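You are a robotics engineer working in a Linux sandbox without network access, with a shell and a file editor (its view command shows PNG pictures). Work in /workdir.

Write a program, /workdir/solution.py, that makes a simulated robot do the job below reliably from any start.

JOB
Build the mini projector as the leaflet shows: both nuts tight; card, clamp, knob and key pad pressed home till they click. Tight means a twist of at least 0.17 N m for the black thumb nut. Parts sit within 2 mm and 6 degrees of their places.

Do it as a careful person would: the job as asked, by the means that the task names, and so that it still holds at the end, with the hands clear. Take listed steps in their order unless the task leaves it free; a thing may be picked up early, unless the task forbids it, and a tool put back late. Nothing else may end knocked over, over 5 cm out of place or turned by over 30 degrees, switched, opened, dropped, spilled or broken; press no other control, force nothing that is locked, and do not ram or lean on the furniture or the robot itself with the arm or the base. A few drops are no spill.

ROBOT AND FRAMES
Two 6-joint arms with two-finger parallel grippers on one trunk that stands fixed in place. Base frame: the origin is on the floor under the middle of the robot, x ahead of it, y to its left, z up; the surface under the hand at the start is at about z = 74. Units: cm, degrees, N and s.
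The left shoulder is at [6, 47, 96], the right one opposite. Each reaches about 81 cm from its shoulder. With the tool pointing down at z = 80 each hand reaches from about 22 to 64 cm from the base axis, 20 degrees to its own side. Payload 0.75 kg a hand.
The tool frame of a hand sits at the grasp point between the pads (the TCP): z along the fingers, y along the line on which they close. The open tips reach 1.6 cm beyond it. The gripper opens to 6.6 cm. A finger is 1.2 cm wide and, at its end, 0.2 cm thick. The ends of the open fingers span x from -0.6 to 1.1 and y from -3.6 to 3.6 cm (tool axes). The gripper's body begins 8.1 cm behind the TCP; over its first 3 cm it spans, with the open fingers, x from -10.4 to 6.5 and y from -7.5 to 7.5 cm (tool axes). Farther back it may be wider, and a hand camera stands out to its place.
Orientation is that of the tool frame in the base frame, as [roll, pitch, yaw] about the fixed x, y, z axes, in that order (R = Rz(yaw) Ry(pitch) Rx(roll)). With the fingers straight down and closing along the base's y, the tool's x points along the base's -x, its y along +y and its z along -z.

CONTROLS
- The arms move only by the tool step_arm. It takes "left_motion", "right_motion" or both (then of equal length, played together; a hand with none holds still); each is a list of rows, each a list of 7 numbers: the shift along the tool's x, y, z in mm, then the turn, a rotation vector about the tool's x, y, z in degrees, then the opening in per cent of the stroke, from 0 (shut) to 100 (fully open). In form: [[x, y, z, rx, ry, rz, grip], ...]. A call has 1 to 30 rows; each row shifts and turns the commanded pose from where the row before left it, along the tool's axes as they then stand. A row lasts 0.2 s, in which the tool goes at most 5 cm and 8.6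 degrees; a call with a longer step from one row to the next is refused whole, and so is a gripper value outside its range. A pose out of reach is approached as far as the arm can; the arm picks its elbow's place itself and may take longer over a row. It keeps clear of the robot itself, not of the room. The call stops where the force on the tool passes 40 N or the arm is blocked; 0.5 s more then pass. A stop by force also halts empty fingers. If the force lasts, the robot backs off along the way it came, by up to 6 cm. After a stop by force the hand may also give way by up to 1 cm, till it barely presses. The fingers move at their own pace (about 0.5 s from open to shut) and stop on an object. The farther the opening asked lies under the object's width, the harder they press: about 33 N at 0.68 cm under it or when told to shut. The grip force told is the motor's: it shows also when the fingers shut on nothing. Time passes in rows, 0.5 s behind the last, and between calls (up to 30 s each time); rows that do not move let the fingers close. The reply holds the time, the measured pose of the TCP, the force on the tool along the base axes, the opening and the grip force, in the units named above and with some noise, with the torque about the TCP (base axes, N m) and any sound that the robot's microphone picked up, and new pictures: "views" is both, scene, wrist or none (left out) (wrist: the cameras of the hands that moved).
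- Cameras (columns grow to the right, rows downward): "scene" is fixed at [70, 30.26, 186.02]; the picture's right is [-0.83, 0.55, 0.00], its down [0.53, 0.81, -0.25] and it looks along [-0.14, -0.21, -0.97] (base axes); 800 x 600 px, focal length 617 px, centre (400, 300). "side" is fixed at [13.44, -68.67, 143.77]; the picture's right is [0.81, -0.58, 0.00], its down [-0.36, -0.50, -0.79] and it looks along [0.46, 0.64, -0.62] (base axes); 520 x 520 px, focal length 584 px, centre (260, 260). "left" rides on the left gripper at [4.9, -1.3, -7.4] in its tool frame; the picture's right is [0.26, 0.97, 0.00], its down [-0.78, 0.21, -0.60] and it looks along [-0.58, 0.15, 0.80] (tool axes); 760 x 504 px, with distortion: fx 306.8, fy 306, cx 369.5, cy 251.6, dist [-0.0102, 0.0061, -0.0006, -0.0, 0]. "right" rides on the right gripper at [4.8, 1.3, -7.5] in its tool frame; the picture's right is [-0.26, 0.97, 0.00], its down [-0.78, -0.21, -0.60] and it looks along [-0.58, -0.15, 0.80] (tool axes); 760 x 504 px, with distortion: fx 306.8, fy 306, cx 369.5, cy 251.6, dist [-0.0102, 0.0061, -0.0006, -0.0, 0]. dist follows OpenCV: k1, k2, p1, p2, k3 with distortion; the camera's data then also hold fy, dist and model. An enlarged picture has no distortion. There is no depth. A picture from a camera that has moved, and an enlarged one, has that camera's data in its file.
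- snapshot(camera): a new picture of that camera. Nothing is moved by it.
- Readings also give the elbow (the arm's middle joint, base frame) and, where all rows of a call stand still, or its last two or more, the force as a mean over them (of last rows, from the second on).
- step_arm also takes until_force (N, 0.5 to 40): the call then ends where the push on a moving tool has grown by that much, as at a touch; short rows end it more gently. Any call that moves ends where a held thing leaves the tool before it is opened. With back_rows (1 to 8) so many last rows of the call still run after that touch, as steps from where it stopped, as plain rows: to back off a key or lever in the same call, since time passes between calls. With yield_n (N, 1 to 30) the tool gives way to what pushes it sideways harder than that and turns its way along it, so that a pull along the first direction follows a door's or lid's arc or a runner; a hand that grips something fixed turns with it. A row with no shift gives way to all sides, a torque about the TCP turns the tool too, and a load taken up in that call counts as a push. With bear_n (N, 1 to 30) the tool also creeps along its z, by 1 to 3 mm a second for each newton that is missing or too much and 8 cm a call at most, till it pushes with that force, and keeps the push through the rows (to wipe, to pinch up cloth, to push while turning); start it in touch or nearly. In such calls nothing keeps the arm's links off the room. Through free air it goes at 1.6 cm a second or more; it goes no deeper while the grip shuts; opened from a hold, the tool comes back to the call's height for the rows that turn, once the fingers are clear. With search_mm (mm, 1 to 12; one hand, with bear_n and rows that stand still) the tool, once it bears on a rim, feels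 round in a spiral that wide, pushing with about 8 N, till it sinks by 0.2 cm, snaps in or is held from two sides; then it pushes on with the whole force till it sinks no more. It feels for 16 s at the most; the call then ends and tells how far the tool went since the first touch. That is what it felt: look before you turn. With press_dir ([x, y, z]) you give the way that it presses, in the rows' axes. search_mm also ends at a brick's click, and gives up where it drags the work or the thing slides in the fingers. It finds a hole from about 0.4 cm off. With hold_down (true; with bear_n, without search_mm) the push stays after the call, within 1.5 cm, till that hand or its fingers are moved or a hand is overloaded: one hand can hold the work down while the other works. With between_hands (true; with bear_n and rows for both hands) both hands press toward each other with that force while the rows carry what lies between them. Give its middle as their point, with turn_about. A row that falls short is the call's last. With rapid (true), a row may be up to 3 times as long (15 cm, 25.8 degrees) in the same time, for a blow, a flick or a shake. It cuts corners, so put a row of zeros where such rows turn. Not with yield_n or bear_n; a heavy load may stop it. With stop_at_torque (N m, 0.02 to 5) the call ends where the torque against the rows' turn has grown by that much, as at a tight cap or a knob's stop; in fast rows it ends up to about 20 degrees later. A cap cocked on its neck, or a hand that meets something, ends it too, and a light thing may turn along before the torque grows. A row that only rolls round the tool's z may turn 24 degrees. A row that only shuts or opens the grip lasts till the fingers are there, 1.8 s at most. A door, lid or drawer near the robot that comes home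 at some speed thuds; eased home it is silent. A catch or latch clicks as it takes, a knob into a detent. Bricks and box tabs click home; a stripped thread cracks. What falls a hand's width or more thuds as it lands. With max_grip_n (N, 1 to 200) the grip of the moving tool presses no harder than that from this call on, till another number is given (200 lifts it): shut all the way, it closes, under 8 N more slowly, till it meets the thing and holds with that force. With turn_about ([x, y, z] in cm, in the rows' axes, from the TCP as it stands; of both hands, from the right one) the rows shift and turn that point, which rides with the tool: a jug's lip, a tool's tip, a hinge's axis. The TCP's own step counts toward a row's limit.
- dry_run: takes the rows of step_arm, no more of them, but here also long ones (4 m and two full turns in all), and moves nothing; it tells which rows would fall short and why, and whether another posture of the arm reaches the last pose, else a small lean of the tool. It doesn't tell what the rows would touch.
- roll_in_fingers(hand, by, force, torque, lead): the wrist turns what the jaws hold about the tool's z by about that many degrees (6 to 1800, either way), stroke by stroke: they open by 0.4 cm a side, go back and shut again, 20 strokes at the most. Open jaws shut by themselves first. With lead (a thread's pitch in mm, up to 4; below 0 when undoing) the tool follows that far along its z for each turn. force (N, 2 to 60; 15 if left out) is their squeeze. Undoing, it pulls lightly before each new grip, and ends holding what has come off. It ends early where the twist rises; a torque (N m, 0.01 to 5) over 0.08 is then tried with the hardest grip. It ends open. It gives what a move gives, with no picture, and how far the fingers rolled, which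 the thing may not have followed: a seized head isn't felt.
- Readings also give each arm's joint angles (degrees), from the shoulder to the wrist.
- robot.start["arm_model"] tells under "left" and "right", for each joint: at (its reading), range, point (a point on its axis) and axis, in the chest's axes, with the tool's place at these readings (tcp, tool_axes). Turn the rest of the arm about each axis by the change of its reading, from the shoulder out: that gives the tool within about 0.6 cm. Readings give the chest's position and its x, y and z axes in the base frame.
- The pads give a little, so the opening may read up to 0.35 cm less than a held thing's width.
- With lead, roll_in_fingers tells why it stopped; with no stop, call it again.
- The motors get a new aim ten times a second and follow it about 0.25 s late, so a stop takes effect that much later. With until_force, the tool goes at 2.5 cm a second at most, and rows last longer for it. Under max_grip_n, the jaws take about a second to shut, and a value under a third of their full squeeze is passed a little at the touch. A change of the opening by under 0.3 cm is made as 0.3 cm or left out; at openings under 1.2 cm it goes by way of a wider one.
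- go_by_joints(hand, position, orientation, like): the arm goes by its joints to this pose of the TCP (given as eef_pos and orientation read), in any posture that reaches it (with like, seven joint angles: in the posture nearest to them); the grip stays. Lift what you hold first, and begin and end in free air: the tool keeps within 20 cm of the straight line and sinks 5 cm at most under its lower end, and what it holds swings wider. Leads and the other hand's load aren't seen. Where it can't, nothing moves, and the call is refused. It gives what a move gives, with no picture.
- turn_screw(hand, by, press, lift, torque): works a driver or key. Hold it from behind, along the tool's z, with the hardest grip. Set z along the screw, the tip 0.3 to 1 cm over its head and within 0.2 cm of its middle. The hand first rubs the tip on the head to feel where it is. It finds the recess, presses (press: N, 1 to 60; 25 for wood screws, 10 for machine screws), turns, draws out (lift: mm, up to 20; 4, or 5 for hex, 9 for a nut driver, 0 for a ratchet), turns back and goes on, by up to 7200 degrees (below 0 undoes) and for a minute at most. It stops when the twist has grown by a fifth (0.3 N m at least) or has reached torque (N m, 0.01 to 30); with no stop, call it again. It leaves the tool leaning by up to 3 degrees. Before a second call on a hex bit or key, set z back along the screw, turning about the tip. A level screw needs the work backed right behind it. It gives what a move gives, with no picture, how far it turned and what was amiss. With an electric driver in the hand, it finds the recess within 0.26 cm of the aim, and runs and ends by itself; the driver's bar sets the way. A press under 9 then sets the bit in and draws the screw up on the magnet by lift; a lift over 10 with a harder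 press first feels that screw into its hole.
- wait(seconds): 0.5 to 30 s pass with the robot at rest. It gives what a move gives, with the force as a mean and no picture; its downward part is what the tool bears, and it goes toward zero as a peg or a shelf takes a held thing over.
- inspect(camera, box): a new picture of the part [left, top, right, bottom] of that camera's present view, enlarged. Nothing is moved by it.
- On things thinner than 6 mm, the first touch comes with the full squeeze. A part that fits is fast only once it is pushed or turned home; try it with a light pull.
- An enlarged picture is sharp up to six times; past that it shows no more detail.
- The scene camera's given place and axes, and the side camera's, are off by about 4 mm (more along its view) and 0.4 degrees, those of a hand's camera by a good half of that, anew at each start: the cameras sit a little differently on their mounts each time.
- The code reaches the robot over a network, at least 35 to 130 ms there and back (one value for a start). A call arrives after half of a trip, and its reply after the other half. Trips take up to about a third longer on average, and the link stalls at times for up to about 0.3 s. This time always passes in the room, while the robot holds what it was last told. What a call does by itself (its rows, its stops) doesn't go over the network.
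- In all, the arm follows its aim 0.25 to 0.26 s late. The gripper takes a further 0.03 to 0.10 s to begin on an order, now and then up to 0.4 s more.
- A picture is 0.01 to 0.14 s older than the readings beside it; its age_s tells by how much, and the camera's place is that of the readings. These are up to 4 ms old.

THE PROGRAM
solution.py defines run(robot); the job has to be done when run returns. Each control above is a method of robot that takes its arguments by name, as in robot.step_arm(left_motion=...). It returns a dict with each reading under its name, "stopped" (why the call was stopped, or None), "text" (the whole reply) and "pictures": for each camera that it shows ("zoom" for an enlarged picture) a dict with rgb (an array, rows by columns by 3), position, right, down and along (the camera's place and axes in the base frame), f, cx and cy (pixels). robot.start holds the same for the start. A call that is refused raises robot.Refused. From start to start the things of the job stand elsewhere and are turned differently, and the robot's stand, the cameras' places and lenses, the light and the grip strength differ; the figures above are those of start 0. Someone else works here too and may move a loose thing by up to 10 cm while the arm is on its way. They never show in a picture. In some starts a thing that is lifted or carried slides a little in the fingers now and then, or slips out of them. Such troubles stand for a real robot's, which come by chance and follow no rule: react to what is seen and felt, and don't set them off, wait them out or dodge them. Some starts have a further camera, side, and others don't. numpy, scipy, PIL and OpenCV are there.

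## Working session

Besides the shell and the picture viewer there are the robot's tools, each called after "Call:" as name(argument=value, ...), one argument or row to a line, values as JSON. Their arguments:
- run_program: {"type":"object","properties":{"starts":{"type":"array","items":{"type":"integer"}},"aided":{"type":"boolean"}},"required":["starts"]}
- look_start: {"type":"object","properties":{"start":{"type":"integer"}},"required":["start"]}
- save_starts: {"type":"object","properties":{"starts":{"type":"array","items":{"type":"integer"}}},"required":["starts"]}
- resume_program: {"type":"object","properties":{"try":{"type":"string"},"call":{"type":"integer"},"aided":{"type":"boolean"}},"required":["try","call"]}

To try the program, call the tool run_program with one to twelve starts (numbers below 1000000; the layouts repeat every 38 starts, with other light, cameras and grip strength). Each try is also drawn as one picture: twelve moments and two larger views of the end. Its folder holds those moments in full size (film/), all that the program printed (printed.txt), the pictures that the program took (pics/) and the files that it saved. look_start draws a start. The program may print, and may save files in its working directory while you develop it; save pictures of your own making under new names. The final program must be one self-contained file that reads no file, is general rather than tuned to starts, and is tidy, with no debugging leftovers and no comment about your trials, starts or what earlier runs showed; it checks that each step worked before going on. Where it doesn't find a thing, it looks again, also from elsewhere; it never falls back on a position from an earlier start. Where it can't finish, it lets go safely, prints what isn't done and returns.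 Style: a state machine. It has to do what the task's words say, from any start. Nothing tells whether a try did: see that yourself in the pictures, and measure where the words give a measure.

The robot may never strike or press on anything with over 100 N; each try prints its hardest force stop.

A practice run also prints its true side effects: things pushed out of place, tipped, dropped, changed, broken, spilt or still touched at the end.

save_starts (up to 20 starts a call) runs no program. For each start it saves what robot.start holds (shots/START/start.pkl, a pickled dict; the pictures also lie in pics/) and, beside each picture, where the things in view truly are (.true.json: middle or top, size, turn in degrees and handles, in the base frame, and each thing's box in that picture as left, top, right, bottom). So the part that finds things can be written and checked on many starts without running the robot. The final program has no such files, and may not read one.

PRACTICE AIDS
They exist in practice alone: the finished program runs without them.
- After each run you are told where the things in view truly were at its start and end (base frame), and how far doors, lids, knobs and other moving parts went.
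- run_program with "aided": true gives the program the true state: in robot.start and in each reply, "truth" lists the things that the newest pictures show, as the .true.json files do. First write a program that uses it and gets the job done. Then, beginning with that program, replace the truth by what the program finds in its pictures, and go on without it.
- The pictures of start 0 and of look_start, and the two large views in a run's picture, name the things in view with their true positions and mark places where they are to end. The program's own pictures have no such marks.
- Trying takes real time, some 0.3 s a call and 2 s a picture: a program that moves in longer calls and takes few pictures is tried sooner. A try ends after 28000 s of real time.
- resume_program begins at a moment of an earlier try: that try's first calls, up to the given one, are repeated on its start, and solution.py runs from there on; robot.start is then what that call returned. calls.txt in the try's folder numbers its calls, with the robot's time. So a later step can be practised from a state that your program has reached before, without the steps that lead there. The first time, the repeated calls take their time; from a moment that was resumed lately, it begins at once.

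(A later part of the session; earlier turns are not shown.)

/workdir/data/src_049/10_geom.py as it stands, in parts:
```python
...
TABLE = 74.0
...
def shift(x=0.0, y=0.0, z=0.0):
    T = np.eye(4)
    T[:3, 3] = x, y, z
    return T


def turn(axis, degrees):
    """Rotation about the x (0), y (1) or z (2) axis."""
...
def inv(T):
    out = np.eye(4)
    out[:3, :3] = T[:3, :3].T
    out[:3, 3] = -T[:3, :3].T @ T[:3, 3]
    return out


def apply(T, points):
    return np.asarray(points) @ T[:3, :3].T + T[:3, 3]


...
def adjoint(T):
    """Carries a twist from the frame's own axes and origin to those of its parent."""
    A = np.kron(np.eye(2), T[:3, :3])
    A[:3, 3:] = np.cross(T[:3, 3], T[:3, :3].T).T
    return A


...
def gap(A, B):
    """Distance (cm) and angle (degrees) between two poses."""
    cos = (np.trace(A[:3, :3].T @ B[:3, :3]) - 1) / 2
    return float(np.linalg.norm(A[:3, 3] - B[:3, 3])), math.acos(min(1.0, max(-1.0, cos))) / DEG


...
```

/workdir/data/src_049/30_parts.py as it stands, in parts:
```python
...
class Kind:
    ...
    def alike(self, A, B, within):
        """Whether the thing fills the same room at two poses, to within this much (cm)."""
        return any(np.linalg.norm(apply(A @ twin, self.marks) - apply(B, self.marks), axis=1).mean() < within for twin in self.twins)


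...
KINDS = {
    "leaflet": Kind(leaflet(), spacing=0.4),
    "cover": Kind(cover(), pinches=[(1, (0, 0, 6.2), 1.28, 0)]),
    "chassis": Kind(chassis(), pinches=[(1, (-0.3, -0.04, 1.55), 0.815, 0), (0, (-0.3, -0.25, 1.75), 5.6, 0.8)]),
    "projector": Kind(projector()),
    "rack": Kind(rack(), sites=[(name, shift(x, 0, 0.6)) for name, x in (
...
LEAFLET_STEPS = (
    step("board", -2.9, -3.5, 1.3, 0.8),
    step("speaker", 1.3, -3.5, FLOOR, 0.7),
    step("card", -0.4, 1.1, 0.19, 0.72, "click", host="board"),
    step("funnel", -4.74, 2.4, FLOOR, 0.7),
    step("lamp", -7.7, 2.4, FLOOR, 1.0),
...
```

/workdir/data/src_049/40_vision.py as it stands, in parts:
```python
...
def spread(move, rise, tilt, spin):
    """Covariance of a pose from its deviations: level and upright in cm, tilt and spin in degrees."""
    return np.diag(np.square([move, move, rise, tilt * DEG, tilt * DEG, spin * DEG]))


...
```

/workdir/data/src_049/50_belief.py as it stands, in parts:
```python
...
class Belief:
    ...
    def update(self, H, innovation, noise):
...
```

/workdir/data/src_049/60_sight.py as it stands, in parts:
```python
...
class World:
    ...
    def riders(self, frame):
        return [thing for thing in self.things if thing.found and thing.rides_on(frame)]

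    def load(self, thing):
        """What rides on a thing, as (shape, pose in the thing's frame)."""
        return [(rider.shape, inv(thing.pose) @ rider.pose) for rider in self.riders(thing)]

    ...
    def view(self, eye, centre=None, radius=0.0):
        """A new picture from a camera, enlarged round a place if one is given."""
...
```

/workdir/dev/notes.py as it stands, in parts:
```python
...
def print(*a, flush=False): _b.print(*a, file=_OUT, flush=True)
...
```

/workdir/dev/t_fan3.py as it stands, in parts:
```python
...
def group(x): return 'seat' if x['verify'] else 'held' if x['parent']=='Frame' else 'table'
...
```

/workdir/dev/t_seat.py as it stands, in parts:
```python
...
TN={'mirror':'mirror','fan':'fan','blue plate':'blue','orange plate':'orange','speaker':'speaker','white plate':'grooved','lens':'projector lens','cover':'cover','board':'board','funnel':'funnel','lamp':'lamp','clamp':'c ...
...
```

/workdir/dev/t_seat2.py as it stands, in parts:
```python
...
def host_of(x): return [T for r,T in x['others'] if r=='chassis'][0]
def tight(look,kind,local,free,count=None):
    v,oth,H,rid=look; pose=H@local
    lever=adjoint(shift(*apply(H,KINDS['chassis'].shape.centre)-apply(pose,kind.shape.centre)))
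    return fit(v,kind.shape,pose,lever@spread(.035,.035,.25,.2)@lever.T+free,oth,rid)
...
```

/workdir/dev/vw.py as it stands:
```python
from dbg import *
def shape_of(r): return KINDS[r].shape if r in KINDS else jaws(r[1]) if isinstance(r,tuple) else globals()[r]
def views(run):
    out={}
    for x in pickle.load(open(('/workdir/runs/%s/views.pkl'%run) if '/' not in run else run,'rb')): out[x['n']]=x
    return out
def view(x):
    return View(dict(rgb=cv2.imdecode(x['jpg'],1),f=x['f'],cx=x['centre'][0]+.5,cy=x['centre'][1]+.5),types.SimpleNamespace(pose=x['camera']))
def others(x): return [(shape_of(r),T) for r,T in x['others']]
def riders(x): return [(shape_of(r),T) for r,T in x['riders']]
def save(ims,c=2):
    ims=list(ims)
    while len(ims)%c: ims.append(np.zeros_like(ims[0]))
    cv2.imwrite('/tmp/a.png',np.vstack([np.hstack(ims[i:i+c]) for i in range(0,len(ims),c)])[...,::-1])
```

```bash
cd /workdir/dev; export OMP_NUM_THREADS=1 OPENBLAS_NUM_THREADS=1; for a in 040_start80:133 044_start101:119 044_start110:124; do r=${a%:*}; n=${a#*:}; grep -B9 -A1 "VERIFY #$n " ../runs/$r/log.txt | grep "DOWN\|ROCK\|TRUTH\|SEATED\|VERIFY #" | cut -c1-130; grep "TRUTH.*fan" ../runs/$r/log.txt | tail -2| cut -c1-130; echo; done
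cat > t_seat3.py <<'E'
from t_seat import *
exec(open('t_seat2.py').read().split('for k,(run')[0].split('import *')[1])
for k,(run,name,res,xs) in enumerate(pickle.load(open('/workdir/data/seatseqs.pkl','rb'))):
    if k%2!=int(sys.argv[1]): continue
    kind=KINDS[name]; sh=kind.shape; LL=[(view(x),others(x),host_of(x),riders(x)) for x in xs]
    loc=inv(LL[0][2])@xs[0]['pose']
    seat=min((s.seat@tw for s in LEAFLET_STEPS if s.name==name for tw in kind.twins),key=lambda T:gap(T,loc)[0]+gap(T,loc)[1]/20)
    t=xs[-1]['truth'] or []; c=[a for a in t if 'chassis' in a['name']]; me=[a for a in t if TN[name] in a['name']]; e='9.9'
    if c and me:
        C=shift(*c[0]['centre'][:2],TABLE)@turn(2,c[0]['yaw']); a=min(me,key=lambda a:np.linalg.norm(apply(inv(C),a['centre'])-apply(seat,sh.centre)))
        e='%.2f t%d'%(np.linalg.norm(apply(inv(C),a['centre'])-apply(seat,sh.centre)),a['tilt'])
    sn=[];looks=[];rivals=[];txt=''
    for L in LL:
        looks.append(L)
        P=L[2]@seat; foot=adjoint(shift(*-apply(P,sh.centre))@P)
        play=spread(0.04,0.03,0.8,0.8)+foot@spread(0,0,0 if kind.large else 1.5,0)@foot.T
        sn.append(tight(L,kind,seat,play).merit)
        for free in (spread(.3,.5,8,8),)+((spread(.3,.5,16,8),) if not kind.large else ()):
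            lo=tight(L,kind,seat,free)
            if lo.cov is not None: rivals.append((0,inv(L[2])@lo.pose,lo.cov))
        new=[]
        for _,local,cov in rivals:
            if kind.alike(local,seat,.12): continue
            for M in looks:
                f=tight(M,kind,local,1.5*cov+spread(.05,.05,1,1))
                if f.cov is not None: local,cov=inv(M[2])@f.pose,f.cov
            m=np.mean([tight(M,kind,local,spread(.04,.03,.8,.8)).merit for M in looks])
            if not kind.alike(local,seat,.17) and apply(local,sh.centre)[2]-apply(seat,sh.centre)[2]>-.12: new.append((m,local,cov))
        rivals=sorted(new,key=lambda r:-r[0])[:3]
        txt+=' | %.2f %s'%(np.mean(sn),'%+.2f'%(rivals[0][0]-np.mean(sn)) if rivals else '  -  ')
    print('%-3s %-9s %-7s %-12s'%(res,e,run[:3]+run[9:],name)+txt,flush=True)
E
(python t_seat3.py 0 > /tmp/o0 & python t_seat3.py 1 > /tmp/o1; wait); cat /tmp/o0 /tmp/o1 | sort -k2,2 | grep -v "0359  *cover" | awk -F'|' '{split($3,a," "); if ($0!~/^ok/ || a[2]+0>0.025 || NF>3) print}'
```

```text
   DOWN h 1.06 of 1.20 xy[0.3 -0.3] F[-3 4 8] RIM
   ROCK0 h 1.06 -> 0.50 xy[1.6 -1.9] F[2 -1 3] 
   ROCK0 h 0.50 -> 0.19 xy[1.7 -1.3] F[1 -1 8] 
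   TRUTH c331 cooling fan [31.6 43.6 76.0] -> [37.4 10.5 77.0] tilt 6 yaw 30.0
   VERIFY #133 fan snug 0.33 loose 0.37 [-1.9 3.7 -2.8] [1.9 5.6 4.4]
   SEATED fan [-0.1 -1.6 2.0] OFF
   TRUTH c537 cooling fan [36.6 9.2 76.8] -> [36.2 8.7 76.8] tilt 0 yaw 24.0
   TRUTH c606 cooling fan [36.2 8.7 76.8] -> [35.8 9.0 76.8] tilt 0 yaw 26.0

   DOWN h 0.92 of 1.20 xy[0.6 -0.3] F[-1 3 6] 
   ROCK0 h 0.92 -> 0.93 xy[0.0 0.1] F[1 2 11] 
   ROCK1 h 0.93 -> 0.40 xy[-2.8 1.1] F[4 -5 2] 
   ROCK1 h 0.40 -> 0.11 xy[-2.9 1.2] F[2 -2 8] 
   TRUTH c319 cooling fan [56.4 22.4 76.0] -> [39.3 5.3 77.0] tilt 6 yaw -120.0
   VERIFY #119 fan snug 0.32 loose 0.36 [5.7 -3.2 7.2] [-0.1 -3.1 0.3]
   SEATED fan [0.9 -2.3 2.0] OFF
   TRUTH c319 cooling fan [56.4 22.4 76.0] -> [39.3 5.3 77.0] tilt 6 yaw -120.0

   ROCK2 h 1.06 -> 0.28 xy[3.8 -1.1] F[1 -2 2] 
   ROCK2 h 0.28 -> 0.19 xy[3.7 -0.6] F[-2 2 13] 
   ROCK1 h 0.32 -> 0.26 xy[4.2 -0.9] F[-2 3 7] 
   ROCK2 h 0.26 -> 0.25 xy[4.3 -0.8] F[-2 0 12] 
   TRUTH c340 cooling fan [31.2 41.2 76.0] -> [33.6 11.5 77.0] tilt 6 yaw 77.0
   VERIFY #124 fan snug 0.41 loose 0.18 [-4.4 3.7 -7.7] [0.3 -2.6 -0.5]
   SEATED fan [0.1 -1.7 2.0] OFF
   TRUTH c340 cooling fan [31.2 41.2 76.0] -> [33.6 11.5 77.0] tilt 6 yaw 77.0
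   TRUTH c649 cooling fan [32.6 11.0 76.8] -> [32.1 10.9 76.8] tilt 0 yaw 78.0

ok  0.00 t0   044103  fan          | 0.41   -   | 0.42 -0.07 | 0.45 -0.09
ok  0.00 t0   044103  speaker      | 0.47 +0.06 | 0.50 +0.04
ok  0.02 t0   04076   blue plate   | 0.44 +0.13 | 0.49 +0.04 | 0.48 +0.02 | 0.49 +0.01
ok  0.05 t0   03313   fan          | 0.46 +0.06 | 0.51 -0.01 | 0.50 -0.10
ok  0.05 t0   0384    white plate  | 0.64 +0.02 | 0.68 +0.01 | 0.66 +0.02
ok  0.05 t0   04087   fan          | 0.31 +0.09 | 0.40 +0.14
ok  0.05 t0   044108  fan          | 0.39 +0.22 | 0.40 +0.09
ok  0.06 t0   04081   fan          | 0.37 +0.06 | 0.37 +0.03 | 0.37 +0.02
ok  0.07 t0   03333   fan          | 0.42 +0.17 | 0.43 +0.10 | 0.44 -0.00 | 0.44   -  
ok  0.07 t0   04082   white plate  | 0.67 +0.14 | 0.59 +0.07
ok  0.07 t0   04295   fan          | 0.43   -   | 0.45 -0.10 | 0.43 -0.04 | 0.43 -0.03
ok  0.07 t0   04296   fan          | 0.46 -0.05 | 0.43 -0.04 | 0.41   -   | 0.40 -0.02
ok  0.07 t0   050222  fan          | 0.39 +0.27 | 0.40 +0.09 | 0.40   -  
ok  0.08 t0   03831   blue plate   | 0.43 +0.11 | 0.50 +0.02 | 0.52   -  
ok  0.09 t0   042100  white plate  | 0.66 +0.07 | 0.60 +0.09 | 0.62 +0.06
ok  0.10 t0   04083   blue plate   | 0.37 +0.11 | 0.42 +0.06
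ok  0.10 t0   050217  speaker      | 0.46 +0.03 | 0.49 +0.03
ok  0.12 t0   04085   white plate  | 0.54 +0.10 | 0.60 +0.03 | 0.55 +0.04 | 0.53 +0.03
ok  0.12 t0   050223  white plate  | 0.61 -0.00 | 0.63 +0.01 | 0.64 +0.02 | 0.62 +0.03
ok  0.13 t0   050224  speaker      | 0.51 +0.05 | 0.53 +0.03
ok  0.16 t0   03814   fan          | 0.45   -   | 0.38 -0.03 | 0.40 -0.05
rej 0.10 t0   04083   white plate  | 0.67 +0.05 | 0.63 +0.05 | 0.65 +0.04
rej 0.14 t0   0382    clamp        | 0.49 +0.10 | 0.47 +0.06 | 0.49 +0.04
rej 0.17 t25  03329   lens         | 0.39 +0.14 | 0.37 +0.13 | 0.37 +0.14
rej 0.18 t2   03514   cover        | 0.55 +0.07 | 0.53 +0.07
rej 0.18 t47  03823   lens         | 0.25 +0.26 | 0.17   -   | 0.21 +0.27
OFF 0.23 t4   04080   white plate  | 0.61 -0.02 | 0.62 +0.09 | 0.62 +0.08 | 0.61 +0.07
rej 0.33 t180 03518   white plate  | 0.64 +0.10 | 0.67 +0.11
rej 0.38 t6   04083   lens         | 0.34 +0.11 | 0.38 +0.11
rej 0.46 t7   04293   lens         | 0.45 +0.10 | 0.43 +0.11
OFF 0.61 t22  050220  fan          | 0.31 +0.09 | 0.30 +0.07 | 0.28 +0.10 | 0.28 +0.11
rej 0.69 t7   04083   lens         | 0.09 +0.37 | 0.20 +0.26 | 0.16 +0.31
rej 0.69 t9   03330   lens         | 0.37 +0.15 | 0.33 +0.14
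rej 0.78 t4   04081   cover        | 0.22 +0.41 | 0.21 +0.39
rej 0.81 t4   050216  cover        | 0.35 +0.30 | 0.34 +0.28
rej 1.13 t113 03514   funnel       | 0.12 +0.10 | 0.09 +0.09 | 0.09 +0.03 | 0.10 +0.01
OFF 1.25 t46  0352    white plate  | 0.06 +0.49 | 0.06 +0.45 | 0.13 +0.58 | 0.15 +0.56
OFF 1.42 t23  0359    blue plate   | 0.19 +0.27 | 0.23 +0.35 | 0.22 +0.32 | 0.21 +0.32
rej 2.03 t60  0352    lens         | 0.07   -   | 0.06   -   | 0.05 +0.01 | 0.05 +0.02
rej 2.16 t25  04083   lens         | 0.09 +0.03 | 0.08 +0.02 | 0.08 -0.00 | 0.07 +0.02
rej 2.49 t98  03521   orange plate | 0.01 +0.15 | 0.02 +0.16 | 0.03 +0.10 | 0.03 +0.14
rej 2.70 t89  03521   funnel       | 0.15 +0.06 | 0.14 +0.01 | 0.13 +0.01 | 0.14 +0.06
rej 5.39 t104 03518   orange plate | 0.04   -   | 0.06 +0.01 | 0.05 +0.01 | 0.04 +0.02
rej 9.9       03521   lamp         | 0.06 +0.05 | 0.07 +0.07 | 0.06 +0.07 | 0.06 +0.08
```

```bash
cd /workdir/dev; cat > gripstats.py <<'E'
import re,glob,collections,sys
S=collections.defaultdict(collections.Counter)
for f in sorted(glob.glob('/workdir/runs/0[3-9]*_start*/log.txt')):
    run=int(f.split('/')[-2][:3])
    if run<int(sys.argv[1]) or run in(35,36,37,38,39): continue
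    key=None; ev=None
    for l in open(f):
        m=re.match(r'   plan (.*?) (left|right) w([\d.]+) lean(\d+)->\S+?\)(\d+)',l)
        if m: key=(m.group(1),float(m.group(3))); lean=int(m.group(5)); ev=None
        if l.startswith('INSERT') and ev is None: ev=set(['n']); ev.add('lean>25') if lean>25 else 0
        if ev is None: continue
        if 'RIM' in l: ev.add('rim')
        if 'ROCK1' in l: ev.add('r1')
        if 'ROCK2' in l: ev.add('r2')
        if l.startswith('PUSH_HOME'): ev.add('push')
        if re.match(r'[a-z_]+: ',l): ev.add('fail')
        if l.startswith('   SEATED') and 'OFF' in l and key[0] not in('card','nut'): ev.add('OFF')
        if l.startswith('   SEATED') or 'fail' in ev:
            S[key].update(ev)
            if 'lean>25' in ev and ('r1' in ev or 'fail' in ev): S[key]['steep bad']+=1
            ev=None
for k in sorted(S): print('%-14s %.1f'%k,' '.join('%s %d'%(e,S[k][e]) for e in('n','rim','r1','r2','push','fail','OFF','lean>25','steep bad') if S[k][e]))
E
python gripstats.py 33; sed -n 1,140p ../src/70_plan.py
```

```text
blue plate     5.0 n 65 rim 25 r1 5 r2 4
board          1.6 n 16 rim 3
board          2.0 n 51 rim 11 r1 3 r2 1 lean>25 1
card           2.2 n 66 rim 38 r1 9
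clamp          4.8 n 63 rim 24 r1 2 r2 2 push 2 fail 2 lean>25 4 steep bad 1
cover          1.3 n 63 rim 28 r1 11 r2 7 fail 2 lean>25 10 steep bad 1
fan            1.2 n 8 rim 3 r1 2 r2 2 OFF 1 lean>25 3 steep bad 1
fan            4.0 n 58 rim 6 r1 4 r2 3 fail 1 OFF 3 lean>25 1
funnel         2.6 n 1 rim 1
funnel         5.0 n 65 rim 6 lean>25 3
lamp           1.9 n 1 rim 1 r1 1
lamp           5.0 n 65 rim 9 lean>25 1
lens           3.0 n 58 rim 10 r1 18 r2 5 fail 11
lens           3.5 n 19 rim 2 r1 2 fail 4
mirror         0.7 n 4 rim 1 r1 1
mirror         5.6 n 61 rim 19 lean>25 1
nut            2.2 n 121 rim 44 r1 10 r2 2 fail 8
orange plate   0.7 n 3
orange plate   5.0 n 63 rim 20
speaker        2.2 n 43 rim 10
speaker        3.0 n 24 rim 4
white plate    0.7 n 3 rim 1
white plate    5.0 n 130 rim 49 r1 2 r2 2 fail 1 OFF 1


# ---------------------------------------------------------------- choosing grips, hands and places

TRAVEL_HEIGHT = TABLE + 9.0
LEANS = (0, 12, 25, 37, 45, 52, 65, 78)
HAND_CORNERS = np.array([(x, s * y, z) for s in (1, -1) for x, y, z in (
    (-0.143, 0, TIP), (0.855, 0, TIP), (-2.8, 3.3, -5), (2.9, 3.3, -4.6), (-2.2, 7.6, -7.6), (3, 7.6, -7.6), (7, 3.5, -6.6), (-10.4, 4, -8.1))])
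GRIP = np.dtype([("pose", float, (4, 4)), ("axis", float, 3), ("width", float), ("span", float), ("cost", float)])
REGRASP, LEDGE_GUARD = 2.0, 1.4

Leg = collections.namedtuple("Leg", "hand grip spare goal final")


@functools.lru_cache(maxsize=None)
def grips_of(name, makeshift=False):
    """Tool poses in a kind's own frame. Makeshift grips meet its faces at an angle, or take it by its very edge,
    and only serve to fetch it."""
    kind, grips = KINDS[name], []
    closing, half = (turn(2, 90), np.eye(4), turn(0, 90)), (kind.shape.high - kind.shape.low) / 2
    point = PINCH * (0, 1, 1) if name == "nut" else PINCH
    spins = kind.twins[:len(kind.twins) // 2] if len(kind.twins) > 2 else [np.eye(4)]
    slants = list(itertools.product((0, 2), (-45, -30, -15, 15, 30, 45))) if makeshift else [(0, 0)]
    pinches = [*itertools.product(kind.pinches, slants)] + [(pinch, (0, 0)) for pinch in edge_pinches(kind) if makeshift]
    for ((axis, middle, width, cost), (about, slant)), spin in itertools.product(pinches, spins):
        face = np.abs(closing[axis][:3, 2 - about]) @ half
        span = width / math.cos(slant * DEG) + 1.2 * abs(math.tan(slant * DEG))
        if span < FULL_OPENING - 0.6 and width / 2 * abs(math.tan(slant * DEG)) < face:
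            base = spin @ shift(*middle) @ closing[axis]
            grips += [(base @ turn(about, slant) @ turn(1, quarter + lean) @ flip @ shift(*-point), base[:3, 1], width, span,
                       cost + abs(slant) / 15) for quarter, lean, flip in itertools.product(range(0, 360, 90), LEANS, HALF_TURN)]
    return np.array(grips, GRIP).view(np.recarray)


def edge_pinches(kind):
    """A small kind's pinches moved out toward its edges and corners, where it still is as wide as they expect."""
    shape, found = kind.shape, []
    for axis, middle, width, cost in () if kind.large else kind.pinches:
        places = [[at] if k == axis else [at, shape.low[k] + 0.4, shape.high[k] - 0.4] for k, at in enumerate(middle)]
        for place in itertools.product(*places):
            pads = [np.add(place, side * (width / 2 - 0.1) * np.eye(3)[axis])[None] for side in (1, -1)]
            if np.abs(np.subtract(place, middle)).max() > 0.2 and all(shape.distance(pad, 1.0) < 0.08 for pad in pads):
                found.append((axis, place, width, cost + 0.7 + np.linalg.norm(np.subtract(place, shape.centre)) / 4))
    return found


def lift_for(shape, poses):
    """How far a thing has to be lifted to pass over all others."""
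    return np.maximum(5.0, TRAVEL_HEIGHT - (poses[..., 2, :3] @ shape.vertices.T).min(-1) - poses[..., 2, 3])


def way_out(tool):
    """The steepest way up that runs along the fingers' faces; from under the ledge, the way along the fingers."""
    x, _, z = apply(tool, HAND_CORNERS).T
    return -tool[:3, 2] if ((x < LEDGE_FRONT + LEDGE_GUARD) & (z < LEDGE_TOP)).any() else unit(UP - tool[2, 1] * tool[:3, 1])


def grip_costs(shape, poses, grips):
    """What it costs each hand to hold a thing at these poses with each grip, and to lift it from there."""
    upward = np.einsum("nk,gkj->ngj", poses[:, 2, :3], grips.pose[:, :3, 1:3])
    n, g = np.nonzero((np.abs(upward[..., 0]) < 0.7) & (upward[..., 1] < -0.48))
    low = poses[n] @ grips.pose[g]
    x, z = (low[:, k, :3] @ HAND_CORNERS.T + low[:, k, 3:] for k in (0, 2))
    tips, behind = HAND_CORNERS[:, 1] == 0, (x < LEDGE_FRONT + 0.4) & (z < LEDGE_TOP + 0.4)
    clear = z - tips * np.abs(low[:, 2, 1:2]) * (grips.span[g, None] / 2 + 0.45) > TABLE + np.where(tips, 0.1, 0.6)
    clear = (clear & ~(behind & (z > LEDGE_UNDERSIDE - 0.4))).all(1)
    n, g, low, behind = n[clear], g[clear], low[clear], behind[clear].any(1)
    high = low.copy()
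    high[:, 2, 3] += lift_for(shape, poses)[n]
    costs = np.full((2, len(poses), len(grips)), np.inf, np.float32)
    for h, hand in enumerate(HANDS):
        costs[h, n, g] = np.maximum(strain(hand, low), strain(hand, high)) + grips.cost[g] + 3 * np.abs(low[:, 2, 1]) + behind
    return costs


def seat_costs(step, poses, grips):
    """Grip costs at a seat: a nut is held straight, and what is pressed home nearly so."""
    upright = -poses[:, 2, :3] @ grips.pose[:, :3, 2].T
    penalty = {"screw": np.where(upright > 0.995, 0, np.inf), "click": 6 * (1 - upright)}.get(step.finish, 2 * (1 - upright))
    return grip_costs(KINDS[step.name].shape, poses, grips) + penalty.astype(np.float32)


def squared(local, grip, share=1.0):
    """A thing's pose in the tool frame once the fingers have centred it and turned it by this share toward their faces."""
    middle, axis = apply(local @ grip.pose, PINCH), local[:3, :3] @ grip.axis
    swing = np.cross(axis, (0, np.sign(axis[1]), 0))
    swing = unit(swing) * math.asin(min(1.0, np.linalg.norm(swing))) * share
    return shift(*middle * (1, 0, 1)) @ from_twist(np.r_[0, 0, 0, swing]) @ shift(*-middle) @ local


class Planner:
    """Finds how to bring a thing to its goal, setting it down to take it anew where one grip will not do."""

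    def __init__(self, world):
        self.world = world

    def grips(self, thing):
        """The grips to choose from; the last is the present one, if the thing is held."""
        if not thing.held:
            return grips_of(thing.name)
        pose = inv(squared(thing.local, thing.grip))
        present = np.array([(pose, pose[:3, 1], thing.grip.width, thing.grip.width, 0.0)], GRIP)
        return np.concatenate([grips_of(thing.name), present]).view(np.recarray)

    def start_costs(self, thing, grips):
        """What it costs each hand to take a thing where it is; a grip that has failed costs more."""
        if thing.held:
            costs = np.full((2, 1, len(grips)), np.inf, np.float32)
            costs[HANDS.index(thing.parent.parent.hand), 0, -1] = 0
            return costs
        costs = grip_costs(thing.shape, thing.pose[None], grips)
        failures = np.zeros_like(costs)
        for hand, pose in thing.shunned:
            failures[HANDS.index(hand)] += np.maximum(0, 1 - np.linalg.norm((grips.pose - pose)[:, :3, 1:3], axis=(1, 2)))
        return costs + failures ** 2

    def stations(self, thing, rests, without=(), pitch=4.0, yaws=12, most=None):
        """Free poses on the table, and the room round each; with most, only at so many roomy and handy spots."""
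        far = 12 * (thing.name == "cover")
        spots = np.array([shift(x, y) for x in np.arange(24, 60 + far, pitch) for y in np.arange(-36 - far, 46 + far, pitch)])
        room = self.world.room(spots[:, :2, 3], thing, *without)
        order = np.argsort(np.linalg.norm(np.abs(spots[:, :2, 3]) - (38, 12), axis=1) / 4 - np.minimum(room, 9))
        spots = spots[order[room[order] > (6 if thing.kind.large else 3)][:most]]
        turns = np.array([turn(2, 360 * k / yaws) @ rest for rest in rests for k in range(yaws)])
        poses = (spots[:, None] @ turns).reshape(-1, 4, 4)
        counts = (9, 6, 1) if thing.kind.large else (2, 2, 2)
        grid = np.array(list(itertools.product(*map(np.linspace, thing.shape.low, thing.shape.high, counts))))
        room = self.world.room(np.einsum("nij,kj->nki", poses[:, :2, :3], grid) + poses[:, None, :2, 3], thing, *without).min(1)
        return poses[room > 1.3], room[room > 1.3]

    def tightness(self, thing, pose, grip, spare, obstacles):
        """The least gap between the hand and anything else on its way down to this grip."""
        shape, tool = jaws(round(grip.span + 0.1, 2), spare), pose @ grip.pose
        near = [(s, T) for s, T in obstacles if np.linalg.norm(apply(T, s.centre) - tool[:3, 3]) < s.radius + 22]
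        least = 0.6
        if grip.span > grip.width and thing.kind.large:
            least = clearance(thing.shape, raised(tool @ squared(inv(grip.pose), grip), 0.5), near, least)
        for height in (0, 0.8, 1.6, 3, 5, 8):
            above = raised(tool, height, way_out(tool))
            passing = jaws(round(grip.span + 0.1 + spare / 2, 2)) if height or grip.span > grip.width else shape
```

```bash
cd /workdir/dev; export OMP_NUM_THREADS=1 OPENBLAS_NUM_THREADS=1; python - <<'E'
from vw import *
for run,n0,nm in (('040_start80',133,'fan'),('044_start101',119,'fan'),('044_start110',124,'fan'),('050_start220',120,'fan'),('040_start80',91,'grooved')):
    V=views(run); last=None; o=[]
    for n,x in V.items():
        if n<n0-1: continue
        t=[a for a in x['truth'] if nm in a['name']]
        k=tuple((a['centre'][2],a['tilt']) for a in t)
        if k!=last: o.append('c%d %s'%(x['call'],k)); last=k
    print(run,nm,' '.join(o))
E
grep -n "def rock" -A 22 ../src/55_arm.py; grep -n "def leaning" -A 16 ../src/55_arm.py; grep -n "def creep" -A 20 ../src/55_arm.py;  grep -n "def settle" -A 14 ../src/55_arm.py
```

```text
040_start80 fan c331 ((77.0, 6),) c349 ((76.8, 0),)
044_start101 fan c319 ((77.0, 6),) c337 ((77.0, 5),) c341 ((76.8, 0),)
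044_start110 fan c340 ((77.0, 6),) c360 ((76.8, 0),)
050_start220 fan c318 ((77.4, 22),) c505 ((77.3, 20),) c555 ((77.3, 19),) c589 ((77.2, 16),)
040_start80 grooved c238 ((77.2, 4), (76.8, 0)) c255 ((77.2, 4), (84.9, 0)) c257 ((77.2, 4), (79.9, 0)) c262 ((77.0, 0), (77.0, 0))
192:    def rock(self, pose, force, size):
193-        """Bears down at a pose while the wrist circles the tips by up to size (cm) and twists them to and fro."""
194-        q = inverse(self.hand, self.leaning(pose, force)) - self.FRICTION * self.way * self.WRIST
195-        self.way, aims = self.way * (1 - self.WRIST), []
196-        for k, share in enumerate(np.r_[np.linspace(0.25, 1, 7), np.ones(6), 0.7, 0.4, 0]):
197-            swing = np.array([0, 0, 0, math.cos(k), math.sin(k), math.sin(1.4 * k)])
198-            reach = self.FRICTION + size / DEG / np.array([1, 1, 1, HAND_LENGTH * max(0.5, math.sin(q[4] * DEG)), HAND_LENGTH, 5.5])
199-            aims.append(forward(self.hand, q + share * swing * reach))
200-        self.send(aims)
201-
202-    def miss(self, pose, point=(0, 0, TIP)):
203-        """How far a point that rides on the tool is from where this tool pose would put it."""
204-        return apply(pose, point) - apply(self.pose, point)
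205-
206-    def set_grip(self, opening, **options):
207-        self.grip = min(max(opening, 0.0), FULL_OPENING)
208-        self.send([self.aim] * 2, **options)
152:    def leaning(self, pose, force):
153-        """The command that keeps the tool at a pose while it bears straight down with this force."""
154-        q = self.angles(pose)
155-        torques = -force * jacobian(self.hand, q)[2] / 100
156-        self.way = np.where(np.abs(torques) > 0.3 * self.STIFFNESS * self.FRICTION, np.sign(torques), self.way)
157-        return self.aim_for(q + torques / self.STIFFNESS)
158-
159-    def slanted(self, gate, height):
160-        return self.angles(raised(gate, height, self.up)) - np.clip(height / RUN_IN, 0, 1.4) * self.slant
161-
162-    def line_up(self, gate, path, scale=1.0, up=UP):
163-        """Follows a path to above a gate pose and starts down toward it. Each joint gets a run-up, so that it
164-        keeps turning one way from here on and its friction stays the same."""
165-        self.up, natural = up, self.angles(gate) - self.angles(raised(gate, RUN_IN, up))
166-        way = np.where(np.abs(natural) > 0.06, np.sign(natural), self.way)
167-        self.slant, self.height = scale * way * np.maximum(self.RUN_UP - np.abs(natural), 0), 1.5 * RUN_IN
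168-        aims = self.aims_along([self.angles(pose) - 1.4 * self.slant for pose in path + [raised(gate, self.height, up)]])
172:    def creep(self, gate, height, gain=0.0, lead=(), **options):
173-        """Sinks to this height over the gate, and learns with this gain how far the tool falls short of its aim."""
174-        heights = np.linspace(self.height, height, 1 + max(2, math.ceil(abs(self.height - height) / 0.35)))[1:]
175-        self.height = height
176-        self.send([*lead] + [self.aim_for(self.slanted(gate, h)) for h in heights], **options)
177-        error = forward(self.hand, self.slanted(gate, height))[:3, 3] - forward(self.hand, self.joints.read)[:3, 3]
178-        note("servo", self, error)
179-        if np.linalg.norm(error) < (1.2 if lead else 0.7):
180-            self.bias = np.clip(self.bias + gain * error, -0.9, 0.9)
181-
182-    def settle(self, pose):
183-        """Makes up for most of what the tool misses a pose by, but for no more than a few millimetres."""
184-        error = self.angles(pose) - self.joints.read
185-        error *= min(0.8, 0.4 / max(1e-6, np.linalg.norm(self.miss(pose))))
186-        way = np.where(np.abs(error) > self.STICKY, np.sign(error), self.way)
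187-        change = np.where(error * way > 0, error, 0) + self.FRICTION * (way - self.way)
188-        self.way = way
189-        self.send([forward(self.hand, inverse(self.hand, self.aim) + change)] * 2)
190-        note("servo", self, self.miss(pose))
191-
192-    def rock(self, pose, force, size):
182:    def settle(self, pose):
183-        """Makes up for most of what the tool misses a pose by, but for no more than a few millimetres."""
184-        error = self.angles(pose) - self.joints.read
185-        error *= min(0.8, 0.4 / max(1e-6, np.linalg.norm(self.miss(pose))))
186-        way = np.where(np.abs(error) > self.STICKY, np.sign(error), self.way)
187-        change = np.where(error * way > 0, error, 0) + self.FRICTION * (way - self.way)
188-        self.way = way
189-        self.send([forward(self.hand, inverse(self.hand, self.aim) + change)] * 2)
190-        note("servo", self, self.miss(pose))
191-
192-    def rock(self, pose, force, size):
193-        """Bears down at a pose while the wrist circles the tips by up to size (cm) and twists them to and fro."""
194-        q = inverse(self.hand, self.leaning(pose, force)) - self.FRICTION * self.way * self.WRIST
195-        self.way, aims = self.way * (1 - self.WRIST), []
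196-        for k, share in enumerate(np.r_[np.linspace(0.25, 1, 7), np.ones(6), 0.7, 0.4, 0]):
```

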